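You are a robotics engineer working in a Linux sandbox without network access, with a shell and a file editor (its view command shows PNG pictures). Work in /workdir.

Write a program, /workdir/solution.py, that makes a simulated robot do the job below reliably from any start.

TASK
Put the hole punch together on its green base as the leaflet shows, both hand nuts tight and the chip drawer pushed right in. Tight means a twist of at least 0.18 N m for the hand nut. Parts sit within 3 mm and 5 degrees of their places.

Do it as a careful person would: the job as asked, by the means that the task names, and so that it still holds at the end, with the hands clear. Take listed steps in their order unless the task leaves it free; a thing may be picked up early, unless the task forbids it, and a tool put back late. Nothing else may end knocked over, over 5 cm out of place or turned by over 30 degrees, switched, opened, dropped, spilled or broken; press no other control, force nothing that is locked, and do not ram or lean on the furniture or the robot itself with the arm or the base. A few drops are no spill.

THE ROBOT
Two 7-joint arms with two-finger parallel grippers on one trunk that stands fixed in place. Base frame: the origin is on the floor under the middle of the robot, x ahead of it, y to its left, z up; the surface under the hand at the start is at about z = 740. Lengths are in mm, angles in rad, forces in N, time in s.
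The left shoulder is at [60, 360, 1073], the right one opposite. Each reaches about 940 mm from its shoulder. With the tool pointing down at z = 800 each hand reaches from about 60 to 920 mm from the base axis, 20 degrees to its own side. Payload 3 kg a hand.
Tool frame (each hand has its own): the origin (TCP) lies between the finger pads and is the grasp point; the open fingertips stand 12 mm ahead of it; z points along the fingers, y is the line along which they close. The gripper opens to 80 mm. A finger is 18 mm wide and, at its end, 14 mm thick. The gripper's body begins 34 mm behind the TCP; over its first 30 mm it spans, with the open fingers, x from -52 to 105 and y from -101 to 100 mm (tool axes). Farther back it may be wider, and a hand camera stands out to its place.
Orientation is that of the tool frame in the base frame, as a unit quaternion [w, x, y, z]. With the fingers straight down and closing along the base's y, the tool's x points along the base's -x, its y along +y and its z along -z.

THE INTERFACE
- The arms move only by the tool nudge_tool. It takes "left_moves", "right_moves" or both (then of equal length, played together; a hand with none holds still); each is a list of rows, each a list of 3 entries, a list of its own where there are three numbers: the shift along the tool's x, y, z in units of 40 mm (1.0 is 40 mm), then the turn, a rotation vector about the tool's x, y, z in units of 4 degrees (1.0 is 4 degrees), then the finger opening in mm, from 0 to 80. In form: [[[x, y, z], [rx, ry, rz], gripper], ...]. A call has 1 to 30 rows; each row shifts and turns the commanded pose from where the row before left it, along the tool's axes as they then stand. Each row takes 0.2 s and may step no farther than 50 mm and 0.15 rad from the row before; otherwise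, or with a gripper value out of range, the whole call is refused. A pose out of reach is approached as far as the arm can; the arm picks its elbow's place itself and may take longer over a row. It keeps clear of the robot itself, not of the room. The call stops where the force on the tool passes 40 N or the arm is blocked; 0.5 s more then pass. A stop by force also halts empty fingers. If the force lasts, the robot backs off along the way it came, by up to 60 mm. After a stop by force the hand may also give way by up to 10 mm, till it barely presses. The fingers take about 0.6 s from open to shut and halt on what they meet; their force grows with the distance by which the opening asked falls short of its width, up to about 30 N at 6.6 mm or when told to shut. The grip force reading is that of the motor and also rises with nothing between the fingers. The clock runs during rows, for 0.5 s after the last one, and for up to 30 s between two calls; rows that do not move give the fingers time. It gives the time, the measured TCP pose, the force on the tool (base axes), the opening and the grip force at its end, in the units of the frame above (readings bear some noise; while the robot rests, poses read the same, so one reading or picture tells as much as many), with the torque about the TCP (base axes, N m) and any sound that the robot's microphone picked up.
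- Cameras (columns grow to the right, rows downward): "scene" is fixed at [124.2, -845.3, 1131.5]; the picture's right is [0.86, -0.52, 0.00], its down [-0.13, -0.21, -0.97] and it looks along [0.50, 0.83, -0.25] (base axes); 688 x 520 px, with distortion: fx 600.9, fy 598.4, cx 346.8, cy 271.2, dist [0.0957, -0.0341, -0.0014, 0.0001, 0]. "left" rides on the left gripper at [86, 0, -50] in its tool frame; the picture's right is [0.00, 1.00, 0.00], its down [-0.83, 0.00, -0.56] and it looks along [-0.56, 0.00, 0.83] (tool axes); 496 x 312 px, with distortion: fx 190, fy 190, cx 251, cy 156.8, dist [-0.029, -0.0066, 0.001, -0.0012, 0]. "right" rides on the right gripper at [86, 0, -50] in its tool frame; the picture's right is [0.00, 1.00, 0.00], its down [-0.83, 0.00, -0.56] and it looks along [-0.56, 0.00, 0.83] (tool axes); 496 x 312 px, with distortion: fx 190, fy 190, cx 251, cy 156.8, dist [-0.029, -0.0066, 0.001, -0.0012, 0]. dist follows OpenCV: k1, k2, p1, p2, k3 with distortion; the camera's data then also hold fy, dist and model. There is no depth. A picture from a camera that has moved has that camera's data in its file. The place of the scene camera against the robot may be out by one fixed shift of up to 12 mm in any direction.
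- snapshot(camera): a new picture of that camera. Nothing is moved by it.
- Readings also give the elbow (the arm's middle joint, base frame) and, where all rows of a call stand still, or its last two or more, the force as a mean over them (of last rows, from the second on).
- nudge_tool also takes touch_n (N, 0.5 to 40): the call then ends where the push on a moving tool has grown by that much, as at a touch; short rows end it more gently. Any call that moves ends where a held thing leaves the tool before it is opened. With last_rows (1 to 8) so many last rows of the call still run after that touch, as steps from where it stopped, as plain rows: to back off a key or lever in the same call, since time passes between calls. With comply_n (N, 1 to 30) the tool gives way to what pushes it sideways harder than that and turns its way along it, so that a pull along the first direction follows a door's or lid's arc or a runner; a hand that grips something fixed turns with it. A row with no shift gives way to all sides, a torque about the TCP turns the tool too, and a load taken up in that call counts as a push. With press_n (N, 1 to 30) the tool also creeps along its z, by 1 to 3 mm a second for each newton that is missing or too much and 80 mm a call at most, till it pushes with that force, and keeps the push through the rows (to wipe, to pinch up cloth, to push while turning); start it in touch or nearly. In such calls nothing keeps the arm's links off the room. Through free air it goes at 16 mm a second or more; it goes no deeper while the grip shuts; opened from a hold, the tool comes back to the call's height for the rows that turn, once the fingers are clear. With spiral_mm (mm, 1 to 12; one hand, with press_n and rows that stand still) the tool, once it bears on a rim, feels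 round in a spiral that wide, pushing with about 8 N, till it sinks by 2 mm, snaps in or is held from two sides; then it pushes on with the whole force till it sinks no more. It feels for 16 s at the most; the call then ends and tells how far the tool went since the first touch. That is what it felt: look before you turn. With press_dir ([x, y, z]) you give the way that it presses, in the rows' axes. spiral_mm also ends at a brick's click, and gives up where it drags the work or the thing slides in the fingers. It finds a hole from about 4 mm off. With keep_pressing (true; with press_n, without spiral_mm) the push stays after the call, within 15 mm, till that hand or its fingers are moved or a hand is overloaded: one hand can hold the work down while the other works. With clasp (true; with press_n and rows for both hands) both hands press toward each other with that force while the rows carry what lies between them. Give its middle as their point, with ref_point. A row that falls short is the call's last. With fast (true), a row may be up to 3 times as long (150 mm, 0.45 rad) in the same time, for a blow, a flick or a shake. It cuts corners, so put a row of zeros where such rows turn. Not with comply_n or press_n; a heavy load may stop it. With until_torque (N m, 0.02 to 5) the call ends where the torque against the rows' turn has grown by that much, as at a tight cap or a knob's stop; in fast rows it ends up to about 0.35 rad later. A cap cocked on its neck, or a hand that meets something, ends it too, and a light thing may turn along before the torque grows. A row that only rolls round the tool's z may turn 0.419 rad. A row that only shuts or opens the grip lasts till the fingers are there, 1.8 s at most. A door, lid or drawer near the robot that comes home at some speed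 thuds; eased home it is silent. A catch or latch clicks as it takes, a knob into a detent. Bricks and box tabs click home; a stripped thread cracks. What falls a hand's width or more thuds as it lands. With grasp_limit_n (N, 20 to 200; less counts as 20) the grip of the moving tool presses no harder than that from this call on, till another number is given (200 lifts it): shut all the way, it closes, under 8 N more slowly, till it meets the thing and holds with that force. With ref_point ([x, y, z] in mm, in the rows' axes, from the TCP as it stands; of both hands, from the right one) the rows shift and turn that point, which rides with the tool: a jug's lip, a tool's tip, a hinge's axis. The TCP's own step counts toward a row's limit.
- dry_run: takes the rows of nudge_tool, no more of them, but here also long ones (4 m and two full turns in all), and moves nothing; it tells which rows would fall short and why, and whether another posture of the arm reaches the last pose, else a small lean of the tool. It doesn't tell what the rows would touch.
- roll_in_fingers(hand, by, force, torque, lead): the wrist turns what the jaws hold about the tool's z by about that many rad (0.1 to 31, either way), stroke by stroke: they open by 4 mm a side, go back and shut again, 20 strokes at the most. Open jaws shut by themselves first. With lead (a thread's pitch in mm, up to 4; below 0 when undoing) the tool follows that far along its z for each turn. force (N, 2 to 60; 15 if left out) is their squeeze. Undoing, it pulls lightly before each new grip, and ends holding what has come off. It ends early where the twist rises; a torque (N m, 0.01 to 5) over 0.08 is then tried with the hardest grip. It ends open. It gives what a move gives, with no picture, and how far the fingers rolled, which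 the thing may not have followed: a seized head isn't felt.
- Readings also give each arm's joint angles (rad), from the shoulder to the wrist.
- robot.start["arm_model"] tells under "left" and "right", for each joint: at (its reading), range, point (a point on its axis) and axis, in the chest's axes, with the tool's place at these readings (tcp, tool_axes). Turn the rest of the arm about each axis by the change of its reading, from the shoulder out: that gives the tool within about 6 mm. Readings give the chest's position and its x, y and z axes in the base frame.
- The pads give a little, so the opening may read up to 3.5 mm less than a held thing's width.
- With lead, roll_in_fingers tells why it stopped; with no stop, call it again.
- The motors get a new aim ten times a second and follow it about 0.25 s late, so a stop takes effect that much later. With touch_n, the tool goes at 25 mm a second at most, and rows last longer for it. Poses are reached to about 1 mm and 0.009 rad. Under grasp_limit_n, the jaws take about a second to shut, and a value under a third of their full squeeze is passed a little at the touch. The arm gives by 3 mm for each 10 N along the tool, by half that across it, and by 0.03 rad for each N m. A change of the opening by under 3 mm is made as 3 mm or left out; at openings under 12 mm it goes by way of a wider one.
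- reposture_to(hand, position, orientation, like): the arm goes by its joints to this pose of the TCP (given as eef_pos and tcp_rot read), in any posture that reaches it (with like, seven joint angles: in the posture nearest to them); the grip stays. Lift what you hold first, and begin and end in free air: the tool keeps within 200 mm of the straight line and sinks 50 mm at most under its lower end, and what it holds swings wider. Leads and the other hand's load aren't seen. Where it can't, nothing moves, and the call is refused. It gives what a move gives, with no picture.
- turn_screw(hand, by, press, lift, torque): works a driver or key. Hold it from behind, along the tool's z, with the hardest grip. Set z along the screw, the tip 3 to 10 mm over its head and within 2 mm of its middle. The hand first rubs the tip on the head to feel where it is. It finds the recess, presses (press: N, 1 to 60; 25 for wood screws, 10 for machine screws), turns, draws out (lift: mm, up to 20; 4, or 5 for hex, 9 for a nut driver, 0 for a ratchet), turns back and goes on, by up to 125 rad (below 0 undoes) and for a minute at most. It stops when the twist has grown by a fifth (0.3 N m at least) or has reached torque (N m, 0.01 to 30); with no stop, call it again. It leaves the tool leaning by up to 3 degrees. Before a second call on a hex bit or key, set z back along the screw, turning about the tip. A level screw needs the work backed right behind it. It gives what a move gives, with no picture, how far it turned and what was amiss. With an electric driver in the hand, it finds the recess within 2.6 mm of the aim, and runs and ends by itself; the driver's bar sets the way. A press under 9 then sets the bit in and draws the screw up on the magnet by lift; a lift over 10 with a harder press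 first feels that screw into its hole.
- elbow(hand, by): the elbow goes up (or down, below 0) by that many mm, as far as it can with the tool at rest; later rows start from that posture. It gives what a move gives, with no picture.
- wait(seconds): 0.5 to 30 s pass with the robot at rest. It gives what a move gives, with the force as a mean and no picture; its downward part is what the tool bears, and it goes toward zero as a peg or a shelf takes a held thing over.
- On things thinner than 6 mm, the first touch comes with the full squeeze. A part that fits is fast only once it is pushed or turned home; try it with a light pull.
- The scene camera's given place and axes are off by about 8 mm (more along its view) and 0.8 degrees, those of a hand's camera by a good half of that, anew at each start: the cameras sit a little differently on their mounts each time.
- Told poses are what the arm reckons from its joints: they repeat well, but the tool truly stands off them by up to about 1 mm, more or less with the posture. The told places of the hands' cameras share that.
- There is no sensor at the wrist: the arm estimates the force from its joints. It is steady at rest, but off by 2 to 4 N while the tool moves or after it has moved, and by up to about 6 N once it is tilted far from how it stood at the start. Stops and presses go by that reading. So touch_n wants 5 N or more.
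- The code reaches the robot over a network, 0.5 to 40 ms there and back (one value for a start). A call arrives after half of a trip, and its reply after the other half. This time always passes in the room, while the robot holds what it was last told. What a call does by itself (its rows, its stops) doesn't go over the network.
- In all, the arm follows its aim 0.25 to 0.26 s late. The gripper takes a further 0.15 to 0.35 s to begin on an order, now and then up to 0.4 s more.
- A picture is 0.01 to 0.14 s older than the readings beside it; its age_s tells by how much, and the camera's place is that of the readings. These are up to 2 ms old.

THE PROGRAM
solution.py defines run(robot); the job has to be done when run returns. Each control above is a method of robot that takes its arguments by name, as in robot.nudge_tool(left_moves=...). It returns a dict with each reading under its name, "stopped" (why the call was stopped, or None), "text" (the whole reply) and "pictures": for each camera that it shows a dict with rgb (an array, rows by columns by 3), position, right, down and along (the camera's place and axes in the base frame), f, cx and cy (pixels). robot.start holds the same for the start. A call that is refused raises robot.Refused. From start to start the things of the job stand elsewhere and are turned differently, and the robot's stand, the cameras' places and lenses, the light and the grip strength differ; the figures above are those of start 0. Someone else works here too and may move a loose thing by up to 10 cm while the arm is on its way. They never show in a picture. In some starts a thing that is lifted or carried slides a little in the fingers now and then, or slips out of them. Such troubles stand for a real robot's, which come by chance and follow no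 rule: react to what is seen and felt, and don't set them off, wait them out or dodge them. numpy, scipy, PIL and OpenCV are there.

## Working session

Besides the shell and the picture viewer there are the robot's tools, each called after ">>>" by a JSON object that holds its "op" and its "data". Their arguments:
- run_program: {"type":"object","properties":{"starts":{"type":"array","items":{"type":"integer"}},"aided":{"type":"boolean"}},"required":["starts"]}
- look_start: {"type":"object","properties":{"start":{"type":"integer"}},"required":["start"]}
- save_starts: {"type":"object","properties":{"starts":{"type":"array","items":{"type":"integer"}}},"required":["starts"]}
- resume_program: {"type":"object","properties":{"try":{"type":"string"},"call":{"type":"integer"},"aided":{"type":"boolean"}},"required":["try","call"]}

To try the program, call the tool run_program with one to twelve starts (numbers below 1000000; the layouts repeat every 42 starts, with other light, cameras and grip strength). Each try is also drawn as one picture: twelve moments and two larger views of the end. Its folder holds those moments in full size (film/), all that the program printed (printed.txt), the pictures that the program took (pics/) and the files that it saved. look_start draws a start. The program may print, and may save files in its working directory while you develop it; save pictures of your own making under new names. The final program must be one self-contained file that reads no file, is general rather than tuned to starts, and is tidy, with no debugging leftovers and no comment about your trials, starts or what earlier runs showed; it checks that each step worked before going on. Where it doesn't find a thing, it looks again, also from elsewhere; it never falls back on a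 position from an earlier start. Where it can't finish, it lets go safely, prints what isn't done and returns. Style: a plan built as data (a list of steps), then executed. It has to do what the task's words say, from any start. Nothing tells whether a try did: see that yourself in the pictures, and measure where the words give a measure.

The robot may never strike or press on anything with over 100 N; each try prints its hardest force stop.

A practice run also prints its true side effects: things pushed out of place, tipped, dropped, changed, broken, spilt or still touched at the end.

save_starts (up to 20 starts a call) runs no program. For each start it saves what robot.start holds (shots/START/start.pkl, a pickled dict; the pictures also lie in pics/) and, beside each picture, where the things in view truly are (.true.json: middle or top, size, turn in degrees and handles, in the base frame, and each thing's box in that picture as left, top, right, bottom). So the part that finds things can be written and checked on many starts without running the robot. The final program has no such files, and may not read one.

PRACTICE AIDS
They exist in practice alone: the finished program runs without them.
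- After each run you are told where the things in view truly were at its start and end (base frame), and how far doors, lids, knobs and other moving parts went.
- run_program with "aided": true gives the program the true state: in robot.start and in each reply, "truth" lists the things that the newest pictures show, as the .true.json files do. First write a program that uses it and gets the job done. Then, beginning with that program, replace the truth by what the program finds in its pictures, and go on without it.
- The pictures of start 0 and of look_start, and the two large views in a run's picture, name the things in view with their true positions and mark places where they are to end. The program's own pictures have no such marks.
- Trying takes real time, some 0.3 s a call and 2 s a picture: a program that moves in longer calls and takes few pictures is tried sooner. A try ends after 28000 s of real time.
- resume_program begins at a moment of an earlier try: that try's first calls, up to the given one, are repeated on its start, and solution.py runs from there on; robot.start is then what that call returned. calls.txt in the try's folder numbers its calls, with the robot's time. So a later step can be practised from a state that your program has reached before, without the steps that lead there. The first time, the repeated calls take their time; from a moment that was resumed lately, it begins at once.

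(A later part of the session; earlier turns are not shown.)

```bash
cd /workdir && cat src/45_find.py src/50_room.py src/55_plan.py
```

```text
# ---------------------------------------------------------------- finding things

class Area:
    """A level grid over a part of the table; rows run along x, columns along y."""

    def __init__(self, low, high, step=2.0):
        self.low, self.high, self.step = np.array(low[:2], float), np.array(high[:2], float), step
        self.grid = np.mgrid[low[0]:high[0]:step, low[1]:high[1]:step, 0:1][..., 0].transpose(1, 2, 0).copy()

    def level(self, height):
        return self.grid + height * Z

    def cells(self, points):
        return np.round((points[..., :2] - self.low) / self.step).astype(np.int32)

    def cover(self, image, points, value):
        """Paints the convex hull of the points."""
        cv2.fillConvexPoly(image, cv2.convexHull(np.ascontiguousarray(self.cells(points)[:, ::-1])), value)

    def seen(self, view, colour, height, known):
        """How well each cell at that height goes with the colour in a view, and what the view's word weighs."""
        eye = view.camera[:3, 3]
        local = apply(inverse(view.camera), self.level(height)).astype(np.float32)
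        pixels = view.pixels(local)
        weight = sample(view.open_pixels(), pixels)
        for thing in known:
            for solid in thing.kind.solids:
                corners = apply(thing.pose, solid.corners)
                if corners[:, 2].max() > height:
                    corners[:, 2] = corners[:, 2].clip(height, eye[2] - 10)
                    self.cover(weight, eye + (corners - eye) * (eye[2] - height) / (eye[2] - corners[:, 2:]), 0)
        nearness = 200 / np.sqrt(local[..., 0] ** 2 + local[..., 1] ** 2 + local[..., 2] ** 2)
        return sample(view.likeness(colour), pixels), weight * nearness ** 3

    def blend(self, views, colour, height, known):
        shares, weights = np.array([self.seen(view, colour, height, known) for view in views]).transpose(1, 0, 2, 3)
        return (shares * weights).sum(axis=0) / (weights.sum(axis=0) + 0.02)


def resting(kind, tilt, lift):
    """The pose of a thing that rests with its middle over the origin."""
    pose = spin(X, tilt) @ shift(*-kind.middle)
    return shift(0, 0, TABLE + lift - apply(pose, kind.points)[:, 2].min()) @ pose


def guesses(kind, views, area, known, count):
    """The poses at which the kind's cross-section goes best with the colours seen from above."""
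    area = Area(area.low, area.high, 4.0 if kind.radius > 50 else 2.0)
    found, span = [], area.step * np.ceil(kind.radius / area.step + 3)
    around = Area([-span, -span], [span + 1, span + 1], area.step)
    for tilt, lift in itertools.product(kind.lies, kind.lifts):
        rest = resting(kind, tilt, lift)
        height = TABLE + lift + 4 if tilt else min(apply(rest, kind.solids[0].corners)[:, 2].max() - 2, TABLE + lift + 44)
        shares = area.blend(views, kind.colour, height, known)
        yaws = [0] if kind.round and tilt % 180 == 0 else range(0, 360, 6 if kind.radius > 50 else 12)
        best, best_yaw = np.zeros_like(shares), np.zeros_like(shares)
        for yaw in yaws:
            gaps = Solids([(spin(Z, yaw) @ rest, kind.solids)]).gaps(around.level(height).reshape(-1, 3))
            inside, ring = gaps < 0, (gaps > 1) & (gaps < 3 * area.step)
            stencil = np.float32(inside / inside.sum() - ring / ring.sum()).reshape(around.grid.shape[:2])
            scores = signal.fftconvolve(shares, stencil[::-1, ::-1], "same")
            best_yaw[scores > best] = yaw
            best = np.maximum(best, scores)
        peaks = (best > 0.22) & (best == ndimage.maximum_filter(best, int(kind.radius / area.step) | 1))
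        found += [(score, shift(*place) @ spin(Z, yaw) @ rest)
                  for score, place, yaw in zip(best[peaks], area.grid[peaks], best_yaw[peaks])]
    return [Thing(kind, pose) for _, pose in sorted(found, key=lambda guess: -guess[0])[:count]]


def visible_points(thing, view, others):
    """The pixels of those of the thing's inner points that a view shows, and their share of all."""
    points = apply(thing.pose, thing.kind.core)
    pixels = view.project(points)
    shown = view.shows(pixels) & ~others.crossed(points, view.camera[:3, 3])
    return pixels[shown], shown.mean()


def best_views(thing, views, others, count=4):
    blockers = solids_of(others)
    merits = np.array([visible_points(thing, view, blockers)[1] ** 2 / np.linalg.norm(thing.middle - view.camera[:3, 3])
                       for view in views])
    return [views[i] for i in np.argsort(-merits)[:count] if merits[i] > 0.25 * merits.max()]


def colour_fill(thing, views, others):
    """The share of the thing's place that has its colour; less where it is hardly seen."""
    blockers, filled, weights = solids_of(others), 0.0, 0.2
    for view in views:
        pixels, share = visible_points(thing, view, blockers)
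        weight = share * (200 / np.linalg.norm(thing.middle - view.camera[:3, 3])) ** 2
        if share:
            filled += weight * sample(view.likeness(thing.kind.colour), pixels[None]).mean()
            weights += weight
    return filled / weights


def neighbours(thing, things):
    return [other for other in things if other is not thing
            and np.linalg.norm(other.middle - thing.middle) < other.kind.radius + thing.kind.radius + 70]


def confirm(guess, views, known, spread=(4, 4, 2, 4, 4, 5), reaches=(8, 5, 3, 2)):
    """The guess fitted to the best views; its support then tells both edges and colour."""
    others = neighbours(guess, known)
    thing = fit(guess, best_views(guess, views, others), others, spread, reaches)
    thing.support *= colour_fill(thing, views, others) ** 2
    if thing.kind is PIN:
        paper = solids_of([other for other in others if other.kind.name == "leaflet"])
        thing.support *= 1 - 0.8 * (paper.gaps(apply(thing.pose, PIN.core)) < 9).mean()
    return thing


def likelier(expected, free):
    """The fit that keeps to what is expected, unless the free one is clearly the better."""
    return free if free.support > 1.25 * expected.support else expected


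def rested(thing, views, known):
    """The thing fitted anew as it would rest on a level top, if it is about there."""
    kind, axis = thing.kind, thing.pose[:3, 2]
    tilt = min(kind.lies, key=lambda tilt: abs(tilt - thing.tilt))
    height = min((apply(resting(kind, tilt, lift), kind.middle)[2] for lift in kind.lifts),
                 key=lambda height: abs(height - thing.middle[2]))
    if abs(tilt - thing.tilt) > 10 or abs(height - thing.middle[2]) > 3:
        return thing
    turn = turn_vector(swing(axis, apply(spin(unit(np.cross(Z, axis)), tilt), Z) if tilt % 180 else Z * np.sign(axis[2])))
    level = Thing(kind, nudged(thing.pose, np.r_[0, 0, height - thing.middle[2], turn], kind.middle))
    return likelier(confirm(level, views, known, (2, 2, 0.1, 0.05, 0.05, 3), (5, 3, 2)), thing)


def clashes(thing, things, share=0.15):
    return (solids_of(neighbours(thing, things)).gaps(apply(thing.pose, thing.kind.core)) < 0).mean() > share


def search(kind, views, area, known, count):
    """Up to so many things of a kind that aren't known yet, the best supported first."""
    found = []
    for guess in guesses(kind, views, area, known, 25 * count if kind is PIN else 3 * count + 5):
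        sure = [thing for thing in found if thing.support > 0.25]
        if len(sure) < count and not clashes(guess, known + sure, 0.3) \
                and colour_fill(guess, views, neighbours(guess, known + sure)) > (0.5 if kind is PIN else 0.35):
            tried = found + [confirm(Thing(kind, nudged(guess.pose, np.r_[0, 0, 0, turn], kind.middle)), views, known)
                             for turn in [(0, 0, 0), *kind.lookalikes]]
            found = []
            for thing in sorted(tried, key=lambda t: -t.support):
                if thing.support > 0.05 and not clashes(thing, known + found):
                    found.append(thing)
    return [rested(thing, views, known) for thing in found[:count]]


def find_clutter(views, area, known):
    """Stand-ins for the larger things on the table that are no part of the punch.

    Those that reach the back of the area are taken for leaflets on their stands, the others for loaded trays.
    """
    bare = np.zeros(area.grid.shape[:2], np.float32)
    for view in views:
        share, weight = area.seen(view, "table", TABLE, [])
        bare = np.maximum(bare, cv2.blur(share * (weight > 0.03), (3, 3)))
    for thing in known:
        for solid in thing.kind.solids:
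            area.cover(bare, apply(thing.pose, solid.corners), 1)
    covered = ndimage.binary_opening(bare < 0.6, np.ones((11, 11)))
    covered |= ndimage.binary_closing(covered, np.ones((9, 9)))
    labels, count = ndimage.label(covered)
    clutter = []
    for region in (labels == label for label in range(1, count + 1)):
        points = area.grid[region][:, :2]
        if region[-1].any():
            columns = np.flatnonzero(region.any(axis=0))
            front = area.grid[region.argmax(axis=0)[columns], columns]
            nearest = front[front[:, 0] <= np.percentile(front[:, 0], 60), :2]
            line = cv2.fitLine(np.float32(nearest), cv2.DIST_L1, 0, 0.01, 0.01)[:, 0]
            pose = shift(*line[2:], TABLE) @ spin(Z, bearing(line) % 180 - 180)
            local = apply(inverse(pose), front)
            ends = local[np.abs(local[:, 1]) < 20, 0]
            sides = ends.min() - 4, ends.max() + 4
            sheet, lip = box(sides, (0, 340), (-100, 5), "steel"), box(sides, (-3, 30), (0, 16), "steel")
            sheet.pose = spin(X, 55) @ sheet.pose
            clutter.append(Thing(Kind("leaflet", [sheet, lip], pitch=30), pose))
        elif len(points) * area.step ** 2 > 1500:
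            middle, size, yaw = cv2.minAreaRect(np.float32(points))
            tiers = [box(*np.outer(np.maximum(np.array(size) - inset, 10), [-0.5, 0.5]), (0, height), "wood")
                     for inset, height in ((6, 8), (44, 33))]
            clutter.append(Thing(Kind("tray", tiers, pitch=30), shift(*middle, TABLE) @ spin(Z, yaw)))
    return clutter


# ---------------------------------------------------------------- room to move

def skin(solids, pitch):
    """Points on the faces of these solids."""
    points = np.concatenate([solid.filling(pitch) for solid in solids])
    return points[Solids([(np.eye(4), solids)]).gaps(points) > -0.1]


BODY = skin([box((-21, 21), (-103, 103), (-47, -33)), box((-33, 33), (-103, 103), (-110, -47)),
             box((-54, -28), (-20, 20), (-83, -45)), box((77, 113), (-20, 20), (-86, -45)),
             box((30, 95), (-12, 12), (-135, -72)), rod(0, 0, 100, (-170, -110))], 7)
FINGER = skin([box((-9.5, 9.5), (0, 15.5), (-4, 12)), box((-10, 10), (0, 21), (-13, -4)),
               box((-11, 11), (0, 27), (-36, -13))], 2.5)
BALL = unit(skin([box((-1, 1), (-1, 1), (-1, 1))], 0.6))


def fingers(opening):
    finger = FINGER + Y * opening / 2
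    return np.concatenate([finger, finger * [1, -1, 1]])


def spread_over(poses, points):
    return points @ poses[:, :3, :3].transpose(0, 2, 1) + poses[:, None, :3, 3]


def forearms(arm, joints):
    """Points on the wrist and the forearm, for each posture."""
    points = arm.forward(joints)[1]
    elbow, wrist = points[:, None, 3], points[:, None, 5]
    return np.concatenate([wrist + share * (elbow - wrist) + radius * BALL
                           for share, radius in ((0, 80), (0.2, 75), (0.45, 60), (0.7, 60))], axis=1)


class Relief:
    """The height of what stands on the table, widened by each of the margins."""
    LOW, SIZE = np.array([200, -800]), np.array([1000, 1600])

    def __init__(self, things):
        self.tops = np.full((*self.SIZE, len(MARGINS)), TABLE, np.float32)
        for thing in things:
            corner, tops = thing.tops
            low, high = np.maximum(corner - self.LOW, 0), np.minimum(corner - self.LOW + tops.shape[:2], self.SIZE)
            if (high > low).all():
                window = self.tops[low[0]:high[0], low[1]:high[1]]
                skip = low - corner + self.LOW
                np.maximum(window, tops[skip[0]:, skip[1]:][:len(window), :window.shape[1]], out=window)

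    def shortfall(self, points):
        """For each set of points and each margin: how far the set would have to rise to be clear."""
        cells = (points[..., :2] - self.LOW + 0.5).astype(int).clip(0, self.SIZE - 1)
        return (self.tops[cells[..., 0], cells[..., 1]] - points[..., 2:].astype(np.float32)).max(axis=-2)

    def room(self, points):
        """For each set of points: how many of the margins it keeps."""
        return (self.shortfall(points) < 0).sum(axis=-1)

    def clearings(self, points):
        """For each set of points: its least level distance from anything that stands on the table."""
        free = ndimage.distance_transform_edt(self.tops[::4, ::4, 1] <= TABLE) * 4
        cells = ((points[..., :2] - self.LOW) / 4 + 0.5).astype(int).clip(0, np.array(free.shape) - 1)
        return free[cells[..., 0], cells[..., 1]].min(axis=-1)


def arch(start, end, points, relief, winding=0):
    """A path from start to end that takes the tool's points over everything in between."""
    line = np.array([start, *interpolate(start, end, 35, winding)])
    level = (line[:, 2, 3] + relief.shortfall(spread_over(line, points))[:, -1]).max() + 12
    line[:, 2, 3] = line[:, 2, 3].clip(level)
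    return [*interpolate(start, line[0], 35), *line, line[-1], *interpolate(line[-1], end, 25), end]


# ---------------------------------------------------------------- ways to take and give

@dataclass
class Grip:
    """A family of ways to hold a part that lies with a certain tilt.

    The pads' lowest corner reaches past the anchor by the bite. In each list the first is the best.
    Its use is to "fit" the part, to "lift" it to a better place only, or to "drag" it a little way.
    """
    kind: Kind
    tilt: float
    use: str
    anchors: list
    width: float
    bites: tuple
    yaws: tuple
    pitches: tuple = (0, 15, -15, 30, -30)
    cost: float = 0.0


def askew(yaws, *angles):
    return [yaw + side * angle for angle in angles for yaw in yaws for side in (-1, 1)]


ALONG, ACROSS = (90, 270), (0, 180)
GRIPS = [
    Grip(DIE, 0, "fit", [(x, 0, 6) for x in (0, 10, -10, 20, -20)], 44, (9, 4.7), ACROSS),
    Grip(DIE, 0, "drag", [(x, 0, 6) for x in (40, -40, 70, -70, 80, -80)], 44, (9, 4.7), ACROSS, (0, 15, -15)),
    Grip(SPACER, 0, "fit", [(0, 0, 5)], 20, (8, 3.9), (90,)),
    Grip(GUIDE, 0, "fit", [(0, 0, 18)], 44, (8, 6), ACROSS, (0,)),
    Grip(GUIDE, 0, "drag", [(x, 0, 18) for x in (75, -75)], 44, (8, 6), ACROSS, (0,)),
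    Grip(NUT, 0, "fit", [(0, 0, 16)], 30, (10, 6, 3.5), (90,)),
    Grip(NUT, 90, "lift", [(0, 0, 8)], 30, (10,), ALONG, (45, 35)),
    Grip(SPRING, 0, "fit", [(0, 0, 26)], 12, (12, 7), (90,)),
    Grip(SPRING, 0, "lift", [(0, y, 26) for y in (5, -5, 7.5, -7.5)], 12, (14, 7), (90,), cost=1),
    Grip(SPRING, 90, "fit", [(0, 0, 21), (0, 0, 5)], 12, (4.3, 3), ALONG, (35, 42, 28, 50)),
    Grip(SPRING, 90, "lift", [(0, 0, z) for z in (13, 21, 5, 27, -1)], 12, (4.3, 3), ALONG),
    Grip(SPRING, 90, "lift", [(x, 0, 13) for x in (0, 5, -5)], 26, (4.3, 3), ACROSS, (0,), cost=1),
    Grip(PIN, 0, "fit", [(0, 0, 49)], 14, (12, 7), (90,)),
    Grip(PIN, 90, "fit", [(0, 0, 44.5)], 14, (5.5, 4), ALONG, (35, 42, 28, 50, 21)),
    Grip(PIN, 90, "lift", [(0, 0, z) for z in (44.5, 40, 50)], 14, (5.5, 4, 2), ALONG),
    Grip(PIN, 90, "lift", [(0, 0, z) for z in (27, 20, 12)], 6, (3.6, 2.3, 1.2), ALONG, cost=1),
    Grip(PIN, 90, "lift", [(0, 0, 44.5)], 17, (5.5, 4), askew(ALONG, 18, 36), (0, 15, -15), cost=2),
    Grip(PIN, 90, "lift", [(x, 0, 24.5) for x in (0, 4, -4)], 50, (4.2, 3), ACROSS, (0, 15, -15), cost=3),
    Grip(PIN, 90, "lift", [(x, 0, 24.5) for x in (0, 3, -3)], 51, (4.2, 3), askew(ACROSS, 9, 18), (0, 15, -15), cost=4),
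    Grip(PIN, 180, "lift", [(0, 0, 44.5)], 14, (3.5,), (90,), (42, -42)),
    Grip(BAR, 0, "fit", [(0, 0, 38)], 35, (20, 14), range(0, 360, 30)),
    Grip(DRAWER, 0, "fit", [(0, -33, 16), (0, -37, 16)], 24, (13.5,), ALONG),
]
TURNS = np.array([spin(Z, yaw) for yaw in range(0, 360, 15)])
PLAYS = {6.0: 0.0, 4.0: 0.8, 2.5: 2.5}
ROOM_COSTS = np.array([np.inf, 7, 3, 1, 0, 0])


@dataclass
class Hold:
    """Where the tool is in the frame of the part."""
    tool: np.ndarray
    width: float
    cost: float
    use: str


@dataclass
class Stance:
    """A hand at one end of a transfer; 'choice' tells which of the offered poses it is."""
    hand: Hand
    tool: np.ndarray
    joints: np.ndarray
    opening: float
    cost: float
    choice: int


@dataclass
class Transfer:
    thing: Thing
    hold: Hold
    take: Stance
    give: Stance
    goal: np.ndarray


def squared(thing):
    """The thing stood straight if it nearly is; a lying round thing is rolled until its x is level."""
    axis, pose = thing.pose[:3, 2], thing.pose
    if thing.tilt < 5:
        pose = nudged(pose, np.r_[0, 0, 0, turn_vector(swing(axis, Z))], thing.kind.middle)
    elif thing.kind.round and 45 < thing.tilt < 135:
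        across = unit(np.cross(Z, axis))
        pose = pose_of(pose[:3, 3], [across, np.cross(axis, across), axis])
    return Thing(thing.kind, pose, thing.support)


def rolls_of(thing):
    """The poses that are all the same to a round thing that stands."""
    return thing.pose @ TURNS if thing.kind.round and not 45 < thing.tilt < 135 else thing.pose[None]


def holds(thing, uses):
    tilt = 90 * round(thing.tilt / 90)
    upward = spin(X, -thing.tilt if tilt == 90 else tilt)
    own, found = Solids([(np.eye(4), thing.kind.solids)]), []
    for grip in (grip for grip in GRIPS if grip.kind is thing.kind and grip.tilt == tilt and grip.use in uses):
        for anchor, bite, yaw, pitch in itertools.product(grip.anchors, grip.bites, grip.yaws, grip.pitches):
            corner = 12 * np.cos(np.radians(pitch)) + 9.5 * abs(np.sin(np.radians(pitch)))
            tool = shift(*anchor) @ upward @ spin(Z, yaw) @ shift(z=corner - bite) @ spin(Y, pitch) @ DOWN
            cost = grip.anchors.index(anchor) / 2 + 2 * grip.bites.index(bite) + abs(pitch - grip.pitches[0]) / 12
            if own.gaps(apply(tool, fingers(grip.width + 6))).min() > 1:
                found.append(Hold(tool, grip.width, grip.cost + cost, grip.use))
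    return sorted(found, key=lambda hold: hold.cost)


def stances(hands, tools, width, relief):
    """For each hand that can stand at one of these poses: its best stance."""
    choices = np.flatnonzero(tools[:, 2, 2] < -0.42)
    room = np.full(len(choices), len(MARGINS))
    for points in (fingers(width), BODY):
        room = np.minimum(room, relief.room(spread_over(tools[choices], points)))
        choices, room = choices[room > 0], room[room > 0]
    costs = np.array([cost + ROOM_COSTS[np.minimum(room, relief.room(spread_over(tools[choices], fingers(width + 2 * play))))]
                      for play, cost in PLAYS.items()])
    usable = np.isfinite(costs.min(axis=0))
    choices, costs, best = choices[usable], costs[:, usable], {}
    for hand in hands if len(choices) else ():
        joints, slack = hand.arm.postures(tools[choices])
        arms = forearms(hand.arm, joints)
        across = -np.sign(hand.arm.shoulder[1]) * arms[:, :len(BALL), 1].mean(axis=1)
        totals = costs.min(axis=0) + 9 * (0.5 - slack).clip(0) + (across / 100).clip(0) + 0.3 * np.abs(joints[:, 4])
        totals[(slack < 0.08) | (across > 260) | (relief.room(arms) < len(MARGINS) - 1)] = np.inf
        i = totals.argmin()
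        if np.isfinite(totals[i]):
            opening = width + 2 * list(PLAYS)[costs[:, i].argmin()]
            best[hand] = Stance(hand, tools[choices[i]], joints[i], opening, totals[i], choices[i])
    return best


def letting_go(goals, kind, hold, height=0.0):
    """The tool's poses for leaving a part at these goals: high enough to keep the fingers off the ground."""
    tools = goals @ hold.tool
    ground = spread_over(goals, kind.points)[..., 2].min(axis=1)
    lowest = spread_over(tools, fingers(hold.width)[fingers(0)[:, 2] > 11])[..., 2].min(axis=1)
    tools[:, 2, 3] += np.maximum(height, ground + 1.2 - lowest)
    return tools


def transfer(hands, thing, goals, relief, uses, height=0.0):
    """The cheapest way to take the thing to one of the goals, if there is any."""
    thing, best = squared(thing), None
    poses = rolls_of(thing)
    for hold in holds(thing, uses):
        if hold.cost + 0.7 > cost_of(best):
            break
        takes = stances(hands, poses @ hold.tool, hold.width, relief)
        gives = stances(takes, letting_go(goals, thing.kind, hold, height), hold.width, relief) if takes else {}
        ways = [Transfer(Thing(thing.kind, poses[takes[hand].choice]), hold, takes[hand], give, goals[give.choice])
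                for hand, give in gives.items()]
        best = min([best, *ways], key=cost_of)
    return best


def cost_of(way):
    return way.hold.cost + way.take.cost + way.give.cost if way else 99.0


def likes_of(kind, seat):
    """The poses at which a part fills a seat."""
    flipped = [seat @ shift(z=26) @ spin(X, 180) @ TURNS] if kind is SPRING else []
    return np.concatenate([seat @ TURNS, *flipped]) if kind.round else seat[None]


def free_places(kind, base, relief):
    """Resting poses on bare table in front of the base and beside it, the most open and handy first."""
    rest = resting(kind, kind.lies[0], 0)
    rests = rest[None] if kind.round and not kind.lies[0] else TURNS[::2] @ rest
    spots = apply(base.pose, np.mgrid[-300:301:25, -250:1:25, 0:1].reshape(3, -1).T)[:, :2]
    places = np.concatenate([shift(*spot) @ rests for spot in spots])
    clearings = relief.clearings(spread_over(places, kind.core[:60]))
    merits = np.minimum(clearings, 55) - 0.15 * np.linalg.norm(places[:, :2, 3] - [480, 0], axis=1)
    order = np.argsort(-merits)
    return places[order[clearings[order] > 20]]


def lift_aside(hands, thing, places, relief, onward):
    """A transfer to one of these places, and its cost together with that of going onward from there."""
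    best, upright = (np.inf, None), thing.kind.round and not thing.kind.lies[0]
    for _ in range(6):
        way = len(places) and transfer(hands, thing, likes_of(thing.kind, places[0]) if upright else places[:30],
                                       relief, ("fit", "lift"))
        if not way:
            break
        later = onward(Thing(thing.kind, way.goal))
        best = min(best, (cost_of(way) + later, way), key=lambda pair: pair[0])
        if later < 3.5:
            break
        turned = np.linalg.norm(turn_vector(places @ inverse(way.goal)), axis=1) > 40
        places = places[(np.linalg.norm(places[:, :3, 3] - way.goal[:3, 3], axis=1) > 90) | turned & (not upright)]
    return best


def drag_aside(hands, thing, relief, onward):
    """A short level shift of the thing, and its cost together with that of going onward from there."""
    best = np.inf, None
    for x, y in ((0, 25), (0, -25), (0, 45), (0, -45), (60, 0), (-60, 0)):
        passed = np.array([thing.pose @ shift(x * share, y * share) for share in (0.3, 0.65, 1)])
        if relief.room(spread_over(passed, thing.kind.points) + 3 * Z).min() > 0:
            way = transfer(hands, thing, passed[-1:], relief, ("drag",))
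            if way:
                best = min(best, (cost_of(way) + onward(Thing(thing.kind, way.goal)) + 3, way), key=lambda pair: pair[0])
    return best
```

```bash
cd /workdir && cat src/60_steps.py src/70_motion.py src/80_job.py rec.py
```

```text
# ---------------------------------------------------------------- the leaflet

FEEL = "feel"


@dataclass
class Step:
    """One step of the plan. Seats are places in the frame of the base.

    A part comes in along 'way', lined up with the part 'on'. It first meets that part 'mouth' short of
    its seat, where it must be within 'play' of its line, and is let go 'drop' above its seat.
    Each attempt either feels for the hole or pushes straight, aiming that much farther from the camera.
    """
    words: str
    action: str
    kind: Kind = None
    seats: tuple = ()
    on: Kind = BASE
    mouth: float = 0.0
    drop: float = 0.0
    play: float = 0.6
    way: tuple = (0, 0, -1)
    attempts: tuple = (0, 0, FEEL)


PLAN = [
    Step("find the base and the parts", "survey"),
    Step("lay the die plate over the studs", "fit", DIE, [(0, 0, 28)], mouth=42),
    Step("drop a spacer on each stud", "fit", SPACER, [(x, y, 34) for x, y in STUDS], mouth=36),
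    Step("move parts away that the punch would shut in", "make_room"),
    Step("set the guide block on the spacers", "fit", GUIDE, [(0, 0, 39)], mouth=31),
    Step("start a hand nut on each stud", "fit", NUT, [(x, y, 64) for x, y in STUDS], mouth=6),
    Step("turn both hand nuts tight", "tighten", NUT, [(x, y, 57) for x, y in STUDS]),
    Step("stand a spring in each counterbore", "fit", SPRING, [(x, y, 53) for x, y in ROW], GUIDE, mouth=4, attempts=(FEEL, FEEL)),
    Step("drop a pin through each spring", "fit", PIN, [(x, y, 39) for x, y in ROW], GUIDE, mouth=40, drop=17,
         attempts=(0, 2.5, -2.5)),
    Step("slip the press bar over the posts", "fit", BAR, [(0, -10, 88)], GUIDE, mouth=21),
    Step("start the chip drawer in its slot", "fit", DRAWER, [(0, -52, 1)], mouth=40, play=0.8, way=(0, 1, 0),
         attempts=(0, 0, 0)),
    Step("push the chip drawer right in", "push_home", DRAWER, [(0, -22, 2)]),
]
FITTING = {step.kind: step for step in PLAN if step.action == "fit"}
STOCK = {BOARD: 1, DIE: 1, GUIDE: 1, REST: 1, BAR: 1, DRAWER: 1, NUT: 2, SPACER: 2, SPRING: 4, PIN: 4}


class Unfinished(Exception):
    """The job cannot go on."""


class Bench:
    """What stands on the table, and the choice of the next thing to move."""

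    def __init__(self, hands):
        self.hands, self.base = hands, None
        self.things, self.seated = [], []

    def loose(self, *kinds):
        return [thing for thing in self.things if thing.kind in (kinds or FITTING) and thing not in self.seated]

    def without(self, *things):
        return [thing for thing in self.things if thing not in things]

    def seats(self, step):
        return [self.base.pose @ shift(*seat) for seat in step.seats]

    def free_seats(self, step):
        taken = [thing.pose for thing in self.seated if thing.kind is step.kind]
        return [seat for seat in self.seats(step) if all(abs((inverse(seat) @ pose)[0, 3]) > 10 for pose in taken)]

    def fitting(self, thing, relief):
        """The best way to put the thing straight into a free seat."""
        step = FITTING[thing.kind]
        goals = np.concatenate([likes_of(step.kind, seat) for seat in self.free_seats(step)])
        return transfer(self.hands, thing, goals, relief, ("fit",), step.drop)

    def at_its_turn(self, thing):
        """The relief as it will be when the thing is to be fitted."""
        earlier = list(itertools.takewhile(lambda kind: kind is not thing.kind, FITTING))
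        built = [Thing(kind, seat) for kind in earlier for seat in self.free_seats(FITTING[kind])]
        return Relief(self.without(*self.loose(*earlier, thing.kind)) + built)

    def moving_aside(self, thing, others, freeing=None):
        """The best way to bring the thing to a place from which it can be fitted, and the cost of it all.

        With 'freeing' it must also leave room to take that other thing.
        """
        relief, later = Relief(others), self.at_its_turn(thing)

        def onward(moved):
            blocked = freeing and not self.can_take(freeing, [other for other in others if other is not freeing] + [moved])
            return cost_of(self.fitting(moved, later)) + 99 * bool(blocked)

        best = lift_aside(self.hands, thing, free_places(thing.kind, self.base, relief), relief, onward)
        return best if best[0] < 25 else min(best, drag_aside(self.hands, thing, relief, onward), key=lambda pair: pair[0])

    def can_take(self, thing, others):
        thing, relief = squared(thing), Relief(others)
        return any(stances(self.hands, rolls_of(thing) @ hold.tool, hold.width, relief) for hold in holds(thing, ("fit", "lift")))

    def next_move(self, step):
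        """A loose part of this step, or one that is in its way; how to move it; and whether that fits it."""
        parts = self.loose(step.kind)
        ways = [self.fitting(part, Relief(self.without(part))) for part in parts]
        options = [(cost_of(way), part, way, True) for part, way in zip(parts, ways)]
        for part in parts if min(map(cost_of, ways)) > 8 else ():
            cost, way = self.moving_aside(part, self.without(part))
            options.append((cost + 3, part, way, False))
            for other in neighbours(part, self.loose()) if min(option[0] for option in options) > 12 else ():
                if self.can_take(part, self.without(part, other)) and not self.can_take(part, self.without(part)):
                    cost, way = self.moving_aside(other, self.without(other), freeing=part)
                    options.append((cost + 6, other, way, False))
        cost, *best = min(options, key=lambda option: option[0])
        return best if cost < 99 else None

    def early_move(self, part):
        """A way to move the part aside now, if it would be hard to take once the punch has grown."""
        later = cost_of(self.fitting(part, self.at_its_turn(part)))
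        cost, way = self.moving_aside(part, self.without(part)) if later > 6 else (0, None)
        return way if cost + 3 < later else None


# ---------------------------------------------------------------- getting about and looking

# Places of the camera: to the right of the base, behind it and above the table; then yaw and lean.
SURVEY = {
    "right": [(20, -200, 220, 0, 20), (0, -100, 170, 0, -15), (100, 0, 190, 80, 5), (20, 110, 220, 170, 22),
              (300, 30, 230, 90, 15), (250, -200, 220, 0, 20), (430, -170, 250, 0, 20), (330, 60, 240, -60, 10)],
    "left": [(-20, -200, 220, 0, 20), (0, -100, 170, 0, -15), (-100, 0, 190, -80, 5), (-20, 110, 220, -170, 22),
             (-300, 30, 230, -90, 15), (-250, -200, 230, 0, 15), (-200, 0, 240, 60, 10)],
}
AROUND = [(0, -90, 210, 0, -5), (90, 20, 200, 80, 0), (-90, 20, 200, -80, 0)]
LEAST_SUPPORT = 0.11


class Scout(Bench):
    """Moves the hands about the table and keeps track of what is on it."""

    def drawn_in(self, hand, pose):
        """A pose high up and well within reach, in the same direction from the shoulder."""
        out = (pose[:3, 3] - hand.arm.shoulder) * [1, 1, 0]
        return placed(pose, hand.arm.shoulder * [1, 1, 0] + unit(out) * 480 + Z * max(1000, pose[2, 3]))

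    def glide(self, hand, target, joints, points, relief):
        """Goes over everything to the target if the arm gets there in about that posture; else gives None."""
        for winding in (0, 1, -1):
            path = arch(hand.pose, target, points, relief, winding)
            passed = hand.arm.track(hand.joints, path)
            if passed is not None and (joints is None or np.abs(passed[-1] - joints).max() < 0.7) \
                    and relief.room(forearms(hand.arm, passed)).min() > 0:
                return hand.follow(path)
        return None

    def travel(self, hand, target, joints=None, load=None):
        """Takes a hand, and the thing that it holds, to the target; tells whether it got there."""
        for other in self.hands:
            if other is not hand:
                self.park(other)
        return self.go(hand, target, joints, load)

    def go(self, hand, target, joints=None, load=None):
        points = np.concatenate([BODY, fingers(hand.width), fingers(max(hand.opening, hand.width)),
                                 *([apply(load.pose, load.kind.points)] if load else [])])
        relief = Relief(self.things)
        joints = hand.arm.postures(target[None])[0][0] if joints is None else joints
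        arrived = self.glide(hand, target, joints, points, relief)
        if arrived is None:
            note("reposture", hand.side, hand.joints, joints)  #D
            if self.glide(hand, self.drawn_in(hand, hand.pose), None, points, relief) is None:
                hand.rise(max(10, 950 - hand.pose[2, 3]))
            halfway = self.drawn_in(hand, target)
            way_in = hand.arm.track(joints, interpolate(target, halfway, 35))
            hand.reposture(halfway, joints if way_in is None else way_in[-1])
            arrived = not hand.stopped and self.glide(hand, target, None, points, relief)
        if not arrived or distance(hand.pose, target) > 3: note("travel", arrived, hand.stopped, hand.pose[:3, 3], target[:3, 3])  #D
        return bool(arrived) and distance(hand.pose, target) < 8

    def park(self, hand):
        parked = shift(380, np.sign(hand.arm.shoulder[1]) * 480, 1080) @ DOWN
        if distance(hand.pose, parked) > 40:
            self.go(hand, parked)

    def look_from(self, hand, centre, places):
        """Pictures from places around a point of the table, as near to them as the arm gets."""
        views, relief, hand.opening = [], Relief(self.things), 80.0
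        for right, back, height, yaw, lean in places:
            tool = shift(centre[0] + back, centre[1] - right, TABLE + height) @ spin(Z, yaw) @ spin(Y, lean) @ DOWN
            tool = tool @ shift(*-CAMERA[:3, 3])
            inward = unit((hand.arm.shoulder - tool[:3, 3]) * [1, 1, 0])
            tools = np.array([shift(*inward * way) @ tool for way in range(0, 300, 15)])
            tools[:, 2, 3] += (relief.shortfall(spread_over(tools, np.r_[BODY, fingers(80)]))[:, -1] + 15).clip(0)
            joints, slack = hand.arm.postures(tools)
            usable = np.flatnonzero((slack > 0.12) & (relief.room(forearms(hand.arm, joints)) == len(MARGINS)))
            if len(usable) and self.travel(hand, tools[usable[0]], joints[usable[0]]):
                views.append(hand.look())
        return views

    def look_all_over(self, centre):
        return [view for hand in reversed(self.hands) for view in self.look_from(hand, centre, SURVEY[hand.side])]

    def whole_table(self):
        return Area(self.base.pose[:3, 3] - [330, 570, 0], self.base.pose[:3, 3] + [300, 560, 0])

    def find_base(self, views):
        """The base, as well as cameras that aren't calibrated yet can tell, with its slot toward the robot."""
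        guessed = guesses(BASE, views, Area((350, -450), (950, 450)), [], 3)
        found = [confirm(guess, views, [], (8, 8, 0, 0, 0, 5)) for guess in guessed]
        if not found:
            return None
        pose = max(found, key=lambda base: base.support).pose
        pose[2, 3] = TABLE
        return Thing(BASE, pose if pose[0, 1] > 0 else pose @ spin(Z, 180))

    def survey(self, _step):
        views = [hand.look() for hand in self.hands]
        for _ in range(3):
            guess = self.find_base(views)
            centre = guess.middle if guess else np.array([620, 0, TABLE])
            views = self.look_all_over(centre)
            for hand in self.hands:
                hand.learn_table([view for view in views if view.hand is hand])
            guess = self.find_base(views)
            if guess and np.linalg.norm((guess.middle - centre)[:2]) < 40:
                self.base = calibrate(guess, views)
                note("base", self.base.pose[:3, 3], bearing(self.base.pose[:3, 0]), self.base.support)  #D
                if self.base.support > 0.2:
                    self.things = [self.base]
                    return self.take_stock(views, self.whole_table(), first=True)
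        raise Unfinished("the green base was not found")

    def refit(self, thing, views, others, spread=(2, 2, 0.7, 2, 2, 4)):
        """The thing where the views show it now, or None if it is no longer about there."""
        seen = rested(confirm(thing, views, others, spread), views, others)
        note("  refit", thing.kind.name, "%.2f" % seen.support, seen.middle, seen.middle - thing.middle, "tilt %.0f" % seen.tilt)  #D
        return seen if seen.support > LEAST_SUPPORT else None

    def replace(self, old, new):
        self.things = self.without(old) + ([new] if new else [])

    def take_stock(self, views, area, first=False):
        """Checks the loose things that the views show well, and looks in the area for all that are missing."""
        for thing in self.loose():
            blockers = solids_of(neighbours(thing, self.things))
            shares = [visible_points(thing, view, blockers)[1] for view in views
                      if np.linalg.norm(thing.middle - view.camera[:3, 3]) < 330]
            if sum(shares) > 1.2:
                self.replace(thing, self.refit(thing, views, self.without(thing)))
        for kind, count in STOCK.items():
            if first and kind is NUT:
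                self.things += find_clutter(views, area, self.things)
            missing = count - sum(thing.kind is kind for thing in self.things)
            found = search(kind, views, area, self.things, missing) if missing > 0 else []
            self.things += [thing for thing in found if thing.support > LEAST_SUPPORT]
            if missing: note("  found", kind.name, missing, *[(t.middle.round(), round(t.support, 2)) for t in found])  #D

    def look_around(self, point):
        hand = min(self.hands, key=lambda hand: np.linalg.norm(hand.arm.shoulder - point))
        note("look_around", point)  #D
        self.take_stock(self.look_from(hand, point, AROUND), Area(point - 170, point + 170))


# ---------------------------------------------------------------- the work

HOVER = 42.0
TOUCH = 8.0


class Job(Scout):
    """Carries out the steps of the plan."""

    def take(self, thing, way):
        """Grips a thing. Gives it as it sits in the tool's frame, or None if that didn't work."""
        hand, hold, others = way.take.hand, way.hold, self.without(thing)
        hand.opening = way.take.opening
        seen = self.travel(hand, shift(z=HOVER) @ way.take.tool, way.take.joints) and self.refit(way.thing, [hand.look()], others)
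        if not seen or np.linalg.norm(seen.middle - thing.middle) > 5:
            return self.look_around(thing.middle)
        seen = squared(seen)
        tool = seen.pose @ hold.tool
        self.replace(thing, seen)
        if distance(tool, way.take.tool) > 1 and not stances([hand], shift(z=0.5) @ tool[None], hold.width, Relief(others)):
            return note("  no longer clear")  #D
            return None
        hand.follow([shift(z=24) @ tool] * 2)
        hand.follow([shift(z=height) @ tool for height in (22, 15, 8, 3, 0, 0)], touch_n=TOUCH)
< truncated lines 287-298 >
...ound(thing.middle)

    def in_hand(self, load, view):
        """The load as the view shows it between the fingers. How far off it is, a small one shows poorly."""
        now = Thing(load.kind, view.tool @ load.pose)
        others, grip = neighbours(now, self.things), view.tool @ shift(z=6)
        sight = placed(swing(Z, now.middle - view.camera[:3, 3]), grip[:3, 3])
        seen = likelier(fit(now, [view], others, (1.2, 1.2, 0.2, 0.3, 0.3, 1.5), (6, 3, 2), sight),
                        fit(now, [view], others, (2, 0.5, 2, 1, 5, 1), (12, 8, 5, 3, 2), grip))
        note("  in hand %.2f" % seen.support, (inverse(view.tool) @ seen.pose)[:3, 3] - load.pose[:3, 3], turn_vector(inverse(view.tool) @ seen.pose @ inverse(load.pose)))  #D
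        return Thing(load.kind, inverse(view.tool) @ seen.pose, seen.support) if seen.support > LEAST_SUPPORT else load

    def correction(self, kind, view, point, *blockers):
        """How the part of the punch that the view shows near a point stands off its known place."""
        known = next(thing for thing in self.things if thing.kind is kind)
        others = neighbours(known, self.things) + list(blockers)
        seen = fit(known, [view], others, (0.8, 0.8, 0.4, 0.1, 0.1, 0.3), (4, 2), shift(*point))
        note("  correction %.2f" % seen.support, apply(seen.pose @ inverse(known.pose), point) - point)  #D
        return seen.pose @ inverse(known.pose) if seen.support > LEAST_SUPPORT else np.eye(4)

    def line_up(self, hand, load, goal, step):
        """Brings the load to the goal by sight. Gives the load as it was last seen."""
        kind = load.kind
        lead = apply(inverse(goal), goal[:3, 3] if goal[2, 2] > 0 else apply(goal, 2 * kind.middle))
        marks = np.array([lead] if kind.round or not kind.holes else [hole.pose[:3, 3] for hole in kind.holes])
        for attempt in range(6):
            view = hand.look()
            if attempt < 2:
                seen = self.in_hand(load, view)
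                aim = self.correction(step.on, view, apply(goal, lead), Thing(kind, view.tool @ seen.pose)) @ goal
            now = hand.pose @ seen.pose
            if kind.round:
                aim = placed(swing(now[:3, 2], aim[:3, 2]) @ now, aim[:3, 3])
            errors = apply(aim, marks) - apply(now, marks)
            note("  off", errors[np.linalg.norm(errors, axis=1).argmax()], "%.1f" % angle_between(now[:3, 2], aim[:3, 2]))  #D
            if np.hypot(*errors.T[:2]).max() < step.play * (1 + attempt / 6) and np.abs(errors[:, 2]).max() < 1 \
                    and angle_between(now[:3, 2], aim[:3, 2]) < 2.5:
                break
            hand.ease(aim @ inverse(seen.pose))
        return seen

    def insert(self, hand, load, way, step):
        """Brings the load into its seat; tells whether it got in."""
        inward = self.base.pose[:3, :3] @ step.way
        depth = step.mouth + 4 - (way.give.tool[2, 3] - (way.goal @ way.hold.tool)[2, 3])
        before = shift(*-inward * (step.mouth + 4)) @ way.goal
        if not self.travel(hand, before @ inverse(load.pose), way.give.joints, load):
            return False
        onward = unit((before[:3, 3] - apply(hand.pose, CAMERA[:3, 3])) * [1, 1, 0])
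        for attempt in step.attempts:
            if hand.width < 2:
                break
            load = self.line_up(hand, load, before if attempt == FEEL else shift(*onward * attempt) @ before, step)
            truth(hand, load.kind, hand.pose @ load.pose, way.goal)  #D
            start = hand.pose
            if attempt == FEEL:
                sank = hand.feel_in(inward)
            else:
                ways_in = [2, 4, 6, *np.arange(depth, 6.5, -5)[::-1], depth]
                sank = hand.follow([shift(*inward * way_in) @ start for way_in in ways_in], touch_n=TOUCH) or True
            gone = (hand.pose[:3, 3] - start[:3, 3]) @ inward
            note("  insert", attempt, "%.1f of %.1f" % (gone, depth), hand.pose[:3, 3] - start[:3, 3], hand.force, str(hand.stopped)[30:90])  #D
            if sank and hand.width > 2 and gone > depth - max(2, depth / 5):
                return True
            hand.slide(placed(hand.pose, hand.pose[:3, 3] - inward * gone), 5)
        return False

    def move(self, thing, way, fits):
        """Takes a thing to its seat or to another place, and sees where it ends."""
        note("MOVE", thing.kind.name, "fit" if fits else way.hold.use, way.take.hand.side, thing.middle, "->", way.goal[:3, 3], "w", way.hold.width, way.take.opening, "cost %.0f %.0f %.0f" % (way.hold.cost, way.take.cost, way.give.cost))  #D
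        hand, load = way.take.hand, self.take(thing, way)
        if load is None:
            return
        if way.hold.use == "drag":
            across = (way.goal - way.thing.pose)[:3, 3]
            hand.rise(2)
            hand.slide(shift(*across) @ hand.pose, 8, touch_n=2 * TOUCH)
            done = hand.rise(-2)
        elif fits:
            done = hand.rise(HOVER) and self.insert(hand, load, way, FITTING[thing.kind])
        else:
            done = hand.rise(HOVER) and self.put_down(hand, load, way.give.tool, way.give.joints)
        if not done and hand.width > 2:
            self.get_rid_of(hand, load)
        elif done:
            self.let_go(hand, load, way.give.opening, way.goal if fits else None)
        else:
            hand.rise(HOVER)
            self.look_around(hand.pose[:3, 3])

    def put_down(self, hand, load, tool, joints):
        arrived = self.travel(hand, shift(z=22) @ tool, joints, load)
        if arrived:
            hand.follow([shift(z=height) @ tool for height in (15, 8, 3, 0, 0)], touch_n=TOUCH)
        return arrived and hand.width > 2

    def get_rid_of(self, hand, load):
        """Puts the load down in a free place, from where it can be taken afresh."""
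        relief, hold = Relief(self.things), Hold(inverse(load.pose), hand.width, 0, "lift")
        places = free_places(load.kind, self.base, relief)[:60]
        stance = stances([hand], letting_go(places, load.kind, hold), hold.width, relief).get(hand)
        hand.rise(15)
        if stance:
            self.put_down(hand, load, stance.tool, stance.joints)
        self.let_go(hand, load, hold.width + 14, None)

    def let_go(self, hand, load, opening, seat):
        """Opens, draws back and looks where the load has ended."""
        left = Thing(load.kind, hand.pose @ load.pose)
        hand.grip(opening)
        hand.slide(shift(z=HOVER) @ hand.pose, 15)
        view = hand.look()
        seen = seat is not None and self.refit(Thing(load.kind, seat), [view], self.things, (1, 1, 2, 1.5, 1.5, 1))
        if seen and np.linalg.norm(seen.middle - apply(seat, load.kind.middle)) < 3:
            self.seated.append(Thing(load.kind, seat))
            self.things.append(self.seated[-1])
        elif seen := seen or self.refit(left, [view], self.things, (4, 4, 3, 4, 4, 8)):
            self.things.append(seen)
        else:
            self.look_around(left.middle)
        truth(hand, load.kind, self.things[-1].pose, self.things[-1].pose)  #D

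    def fit(self, step):
        for _ in range(4 + 3 * len(step.seats)):
            dump_state(self, self.number)  #D
            if not self.free_seats(step):
                return
            if not self.loose(step.kind):
                self.take_stock(self.look_all_over(self.base.middle), self.whole_table())
            choice = self.loose(step.kind) and self.next_move(step)
            if not choice:
                break
            self.move(*choice)
        if self.free_seats(step):
            raise Unfinished(f"no {step.kind.name} could be fitted")

    def make_room(self, _step):
        for kind in (NUT, SPRING, PIN, BAR, DRAWER):
            for _ in range(2 * STOCK[kind]):
                choice = next(((part, way) for part in self.loose(kind) if (way := self.early_move(part))), None)
                if choice is None:
                    break
                self.move(*choice, fits=False)

    def tighten(self, step):
        for seat in self.seats(step):
            nut = min((thing for thing in self.seated if thing.kind is NUT), key=lambda nut: distance(nut.pose, seat))
            self.screw_down(seat)
            nut.pose = seat
            nut.__dict__.pop("tops", None)

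    def screw_down(self, seat):
        """Turns a nut by quarter turns across the row, where the fingers clear the posts, until it is tight."""
        strokes = np.array([[seat @ shift(z=19) @ spin(Z, middle + side) @ DOWN for side in (45, 0, -45)] for middle in (0, 180)])
        options = []
        for hand, stroke in itertools.product(self.hands, strokes):
            joints, slack = hand.arm.postures(stroke)
            if np.ptp(joints[:, 6]) < 2:
                options.append((slack.min().clip(max=0.45) - np.linalg.norm(hand.arm.shoulder - seat[:3, 3]) / 2000, hand, stroke, joints))
        _, hand, stroke, joints = max(options, key=lambda option: option[0])
        hand.opening = 42.0
        if not self.travel(hand, shift(z=30) @ stroke[1], joints[1]):
            raise Unfinished("a hand nut is out of reach")
        stroke = self.correction(BASE, hand.look(), seat[:3, 3]) @ stroke
        hand.slide(stroke[1], 8, touch_n=2 * TOUCH)
        turned, stalls = 0, 0
        for count in range(34):
            self.roll_back(hand, stroke[0])
            rolls = [stroke[0] @ spin(Z, angle) for angle in np.linspace(0, 90, 7 if turned < 1500 else 13)]
            free = hand.follow([stroke[0], *rolls], [42] + [0] * len(rolls), until_torque=0.3)
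            angle = wrapped(heading(stroke[0]) - heading(hand.pose))
            turned += angle
            note("  stroke", count, "%.0f %.0f" % (angle, turned), hand.width, hand.force, hand.torque[2], hand.pose[:3, 3] - stroke[0][:3, 3], str(hand.stopped)[:40])  #D
            if count > 19: _p = hand.pose; hand.look(); hand.pose = _p; truth(hand, NUT, seat, seat)  #D
            stalls = 0 if free else stalls + 1
            if stalls > 1 and angle < 35:
                break
        self.roll_back(hand, stroke[1])
        hand.rise(HOVER)

    def roll_back(self, hand, pose):
        hand.follow([hand.pose, hand.pose @ spin(Z, wrapped(heading(hand.pose) - heading(pose)))])

    def push_home(self, step):
        """Pushes on the end of the drawer's handle with shut fingers."""
        seat = self.seats(step)[0]
        drawer = next(thing for thing in self.seated if thing.kind is DRAWER)
        leaning = [seat @ shift(0, -58, 15) @ spin(X, 10) @ spin(Z, 90) @ DOWN]
        stance = min(stances(self.hands, np.array(leaning), 2, Relief(self.without(drawer))).values(), key=lambda s: s.cost, default=None)
        note("push", stance and stance.cost)  #D
        hand = stance.hand if stance else min(self.hands, key=lambda hand: np.linalg.norm(hand.arm.shoulder - seat[:3, 3]))
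        inward, end = seat[:3, 1], leaning[0]
        hand.opening = 0.0
        self.travel(hand, shift(*-inward * 42) @ end)
        hand.slide(shift(*inward * 5) @ end, 4, touch_n=15)
        note("  pushed", apply(inverse(seat), hand.pose[:3, 3]), hand.force, hand.stopped)  #D
        hand.slide(shift(*-inward * 30) @ hand.pose, 15)
        hand.opening = 80.0
        hand.rise(HOVER)
        self.refit(Thing(DRAWER, seat), [hand.look()], self.without(drawer))
        truth(hand, DRAWER, seat, seat)  #D


def run(robot):
    job = Job([Hand(robot, side) for side in SIDES])
    first = load_state(job)  #D
    for number, step in enumerate(PLAN):
        if number < first: continue  #D
        job.number = number  #D
        try:
            dump_state(job, number)  #D
            note("STEP", step.words)  #D
            getattr(job, step.action)(step)
        except Unfinished as trouble:
            print(f"Not done ({trouble}):", "; ".join(step.words for step in PLAN[number:]))
            break
    for hand in job.hands:
        job.park(hand)


import pickle as _pk, time as _tm, traceback as _tb
np.set_printoptions(precision=1,suppress=True,linewidth=200,legacy='1.25')
_NF=[]; _R=[]
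def note(*a):
    if not _NF: _NF.append(open('notes.txt','w'))
    print('%d'%(len(_R[0].log)-1) if _R else '',*a,file=_NF[0],flush=True)
_NAMES={'spacer':'brass spacer','spring':'return spring','pin':'punch pin'}
def truth(hand,kind,pose,goal):
    if not _R: return
    T=[t for n,k,r in _R[0].log[-2:] for t in r.get('truth',[]) if t['name']==_NAMES.get(kind.name,kind.name)]
    m=apply(pose,kind.middle)
    if T:
        t=min(T[::-1],key=lambda t:np.linalg.norm(t['centre']-m)); note('  TRUE',t['centre'],'est',m,'yaw',t['yaw'],'tilt',t['tilt'])
class _Rec:
    def __init__(s,r): s.r=r; s.start=r.start; s.Refused=r.Refused; s.log=[('start',{},s._pack(r.start))]; s.t=_tm.time()
    def _pack(s,r):
        r=dict(r)
        if 'pictures' in r: r['pictures']={c:{**p,'rgb':cv2.imencode('.png',p['rgb'])[1]} for c,p in r['pictures'].items()}
        return r
    def __getattr__(s,n):
        def f(**k):
            t=_tm.time()
            try: r=getattr(s.r,n)(**k)
            except s.Refused as e: note('REFUSED',n,str(e)[:200]); s.log.append((n,k,{'refused':str(e)})); raise
            s.log.append((n,k,{**s._pack(r),'real':_tm.time()-t}))
            x=[l for l in r['text'].split('\n') if 'sound' in l or 'hear' in l]
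            if x: note('SOUND',*x)
            return r
        return f
_J=[]
_init=Job.__init__
def _jinit(s,*a): _init(s,*a); _J.append(s)
Job.__init__=_jinit
_run=run
def run(robot):
    r=_Rec(robot); _R.append(r)
    try: _run(r)
    except Exception: note(_tb.format_exc()); print('CRASH')
    finally:
        _pk.dump(r.log,open('log.pkl','wb'))
        if _J: _pk.dump({h.side:(h.offset,h.mount,h.table_tint) for h in _J[0].hands},open('cal.pkl','wb'))
        note('END real %.0f s, in calls %.0f s'%(_tm.time()-r.t,sum(l[2].get('real',0) for l in r.log)))
_KINDS={k.name:k for k in STOCK}; _KINDS['base']=BASE
def dump_state(job,number):
    st=dict(number=number,cal={h.side:(h.offset,h.mount,h.table_tint,h.opening) for h in job.hands},
      things=[(t.kind.name,t.pose,t in job.seated,None if t.kind.name in _KINDS else [(s.pose,s.half,s.round,s.colour) for s in t.kind.solids]) for t in job.things])
    _pk.dump(st,open('state_%d.pkl'%(len(_R[0].log)-1),'wb'))
def load_state(job):
    if '_STATE' not in globals(): return 0
    import base64; st=_pk.loads(base64.b64decode(_STATE))
    for h in job.hands:
        h.offset,h.mount,h.table_tint,h.opening=st['cal'][h.side]; h.read(h.robot.start)
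    for n,p,seated,so in st['things']:
        t=Thing(_KINDS.get(n) or Kind(n,[Solid(*s) for s in so],pitch=30),p); job.things.append(t)
        if seated: job.seated.append(t)
        if n=='base': job.base=t
    return st['number']
_hinit=Hand.__init__
def _h2(s,robot,side):
    if side not in robot.start['pictures']: robot.start['pictures'][side]=robot.r.snapshot(camera=side)['pictures'][side]
    _hinit(s,robot,side)
Hand.__init__=_h2
```

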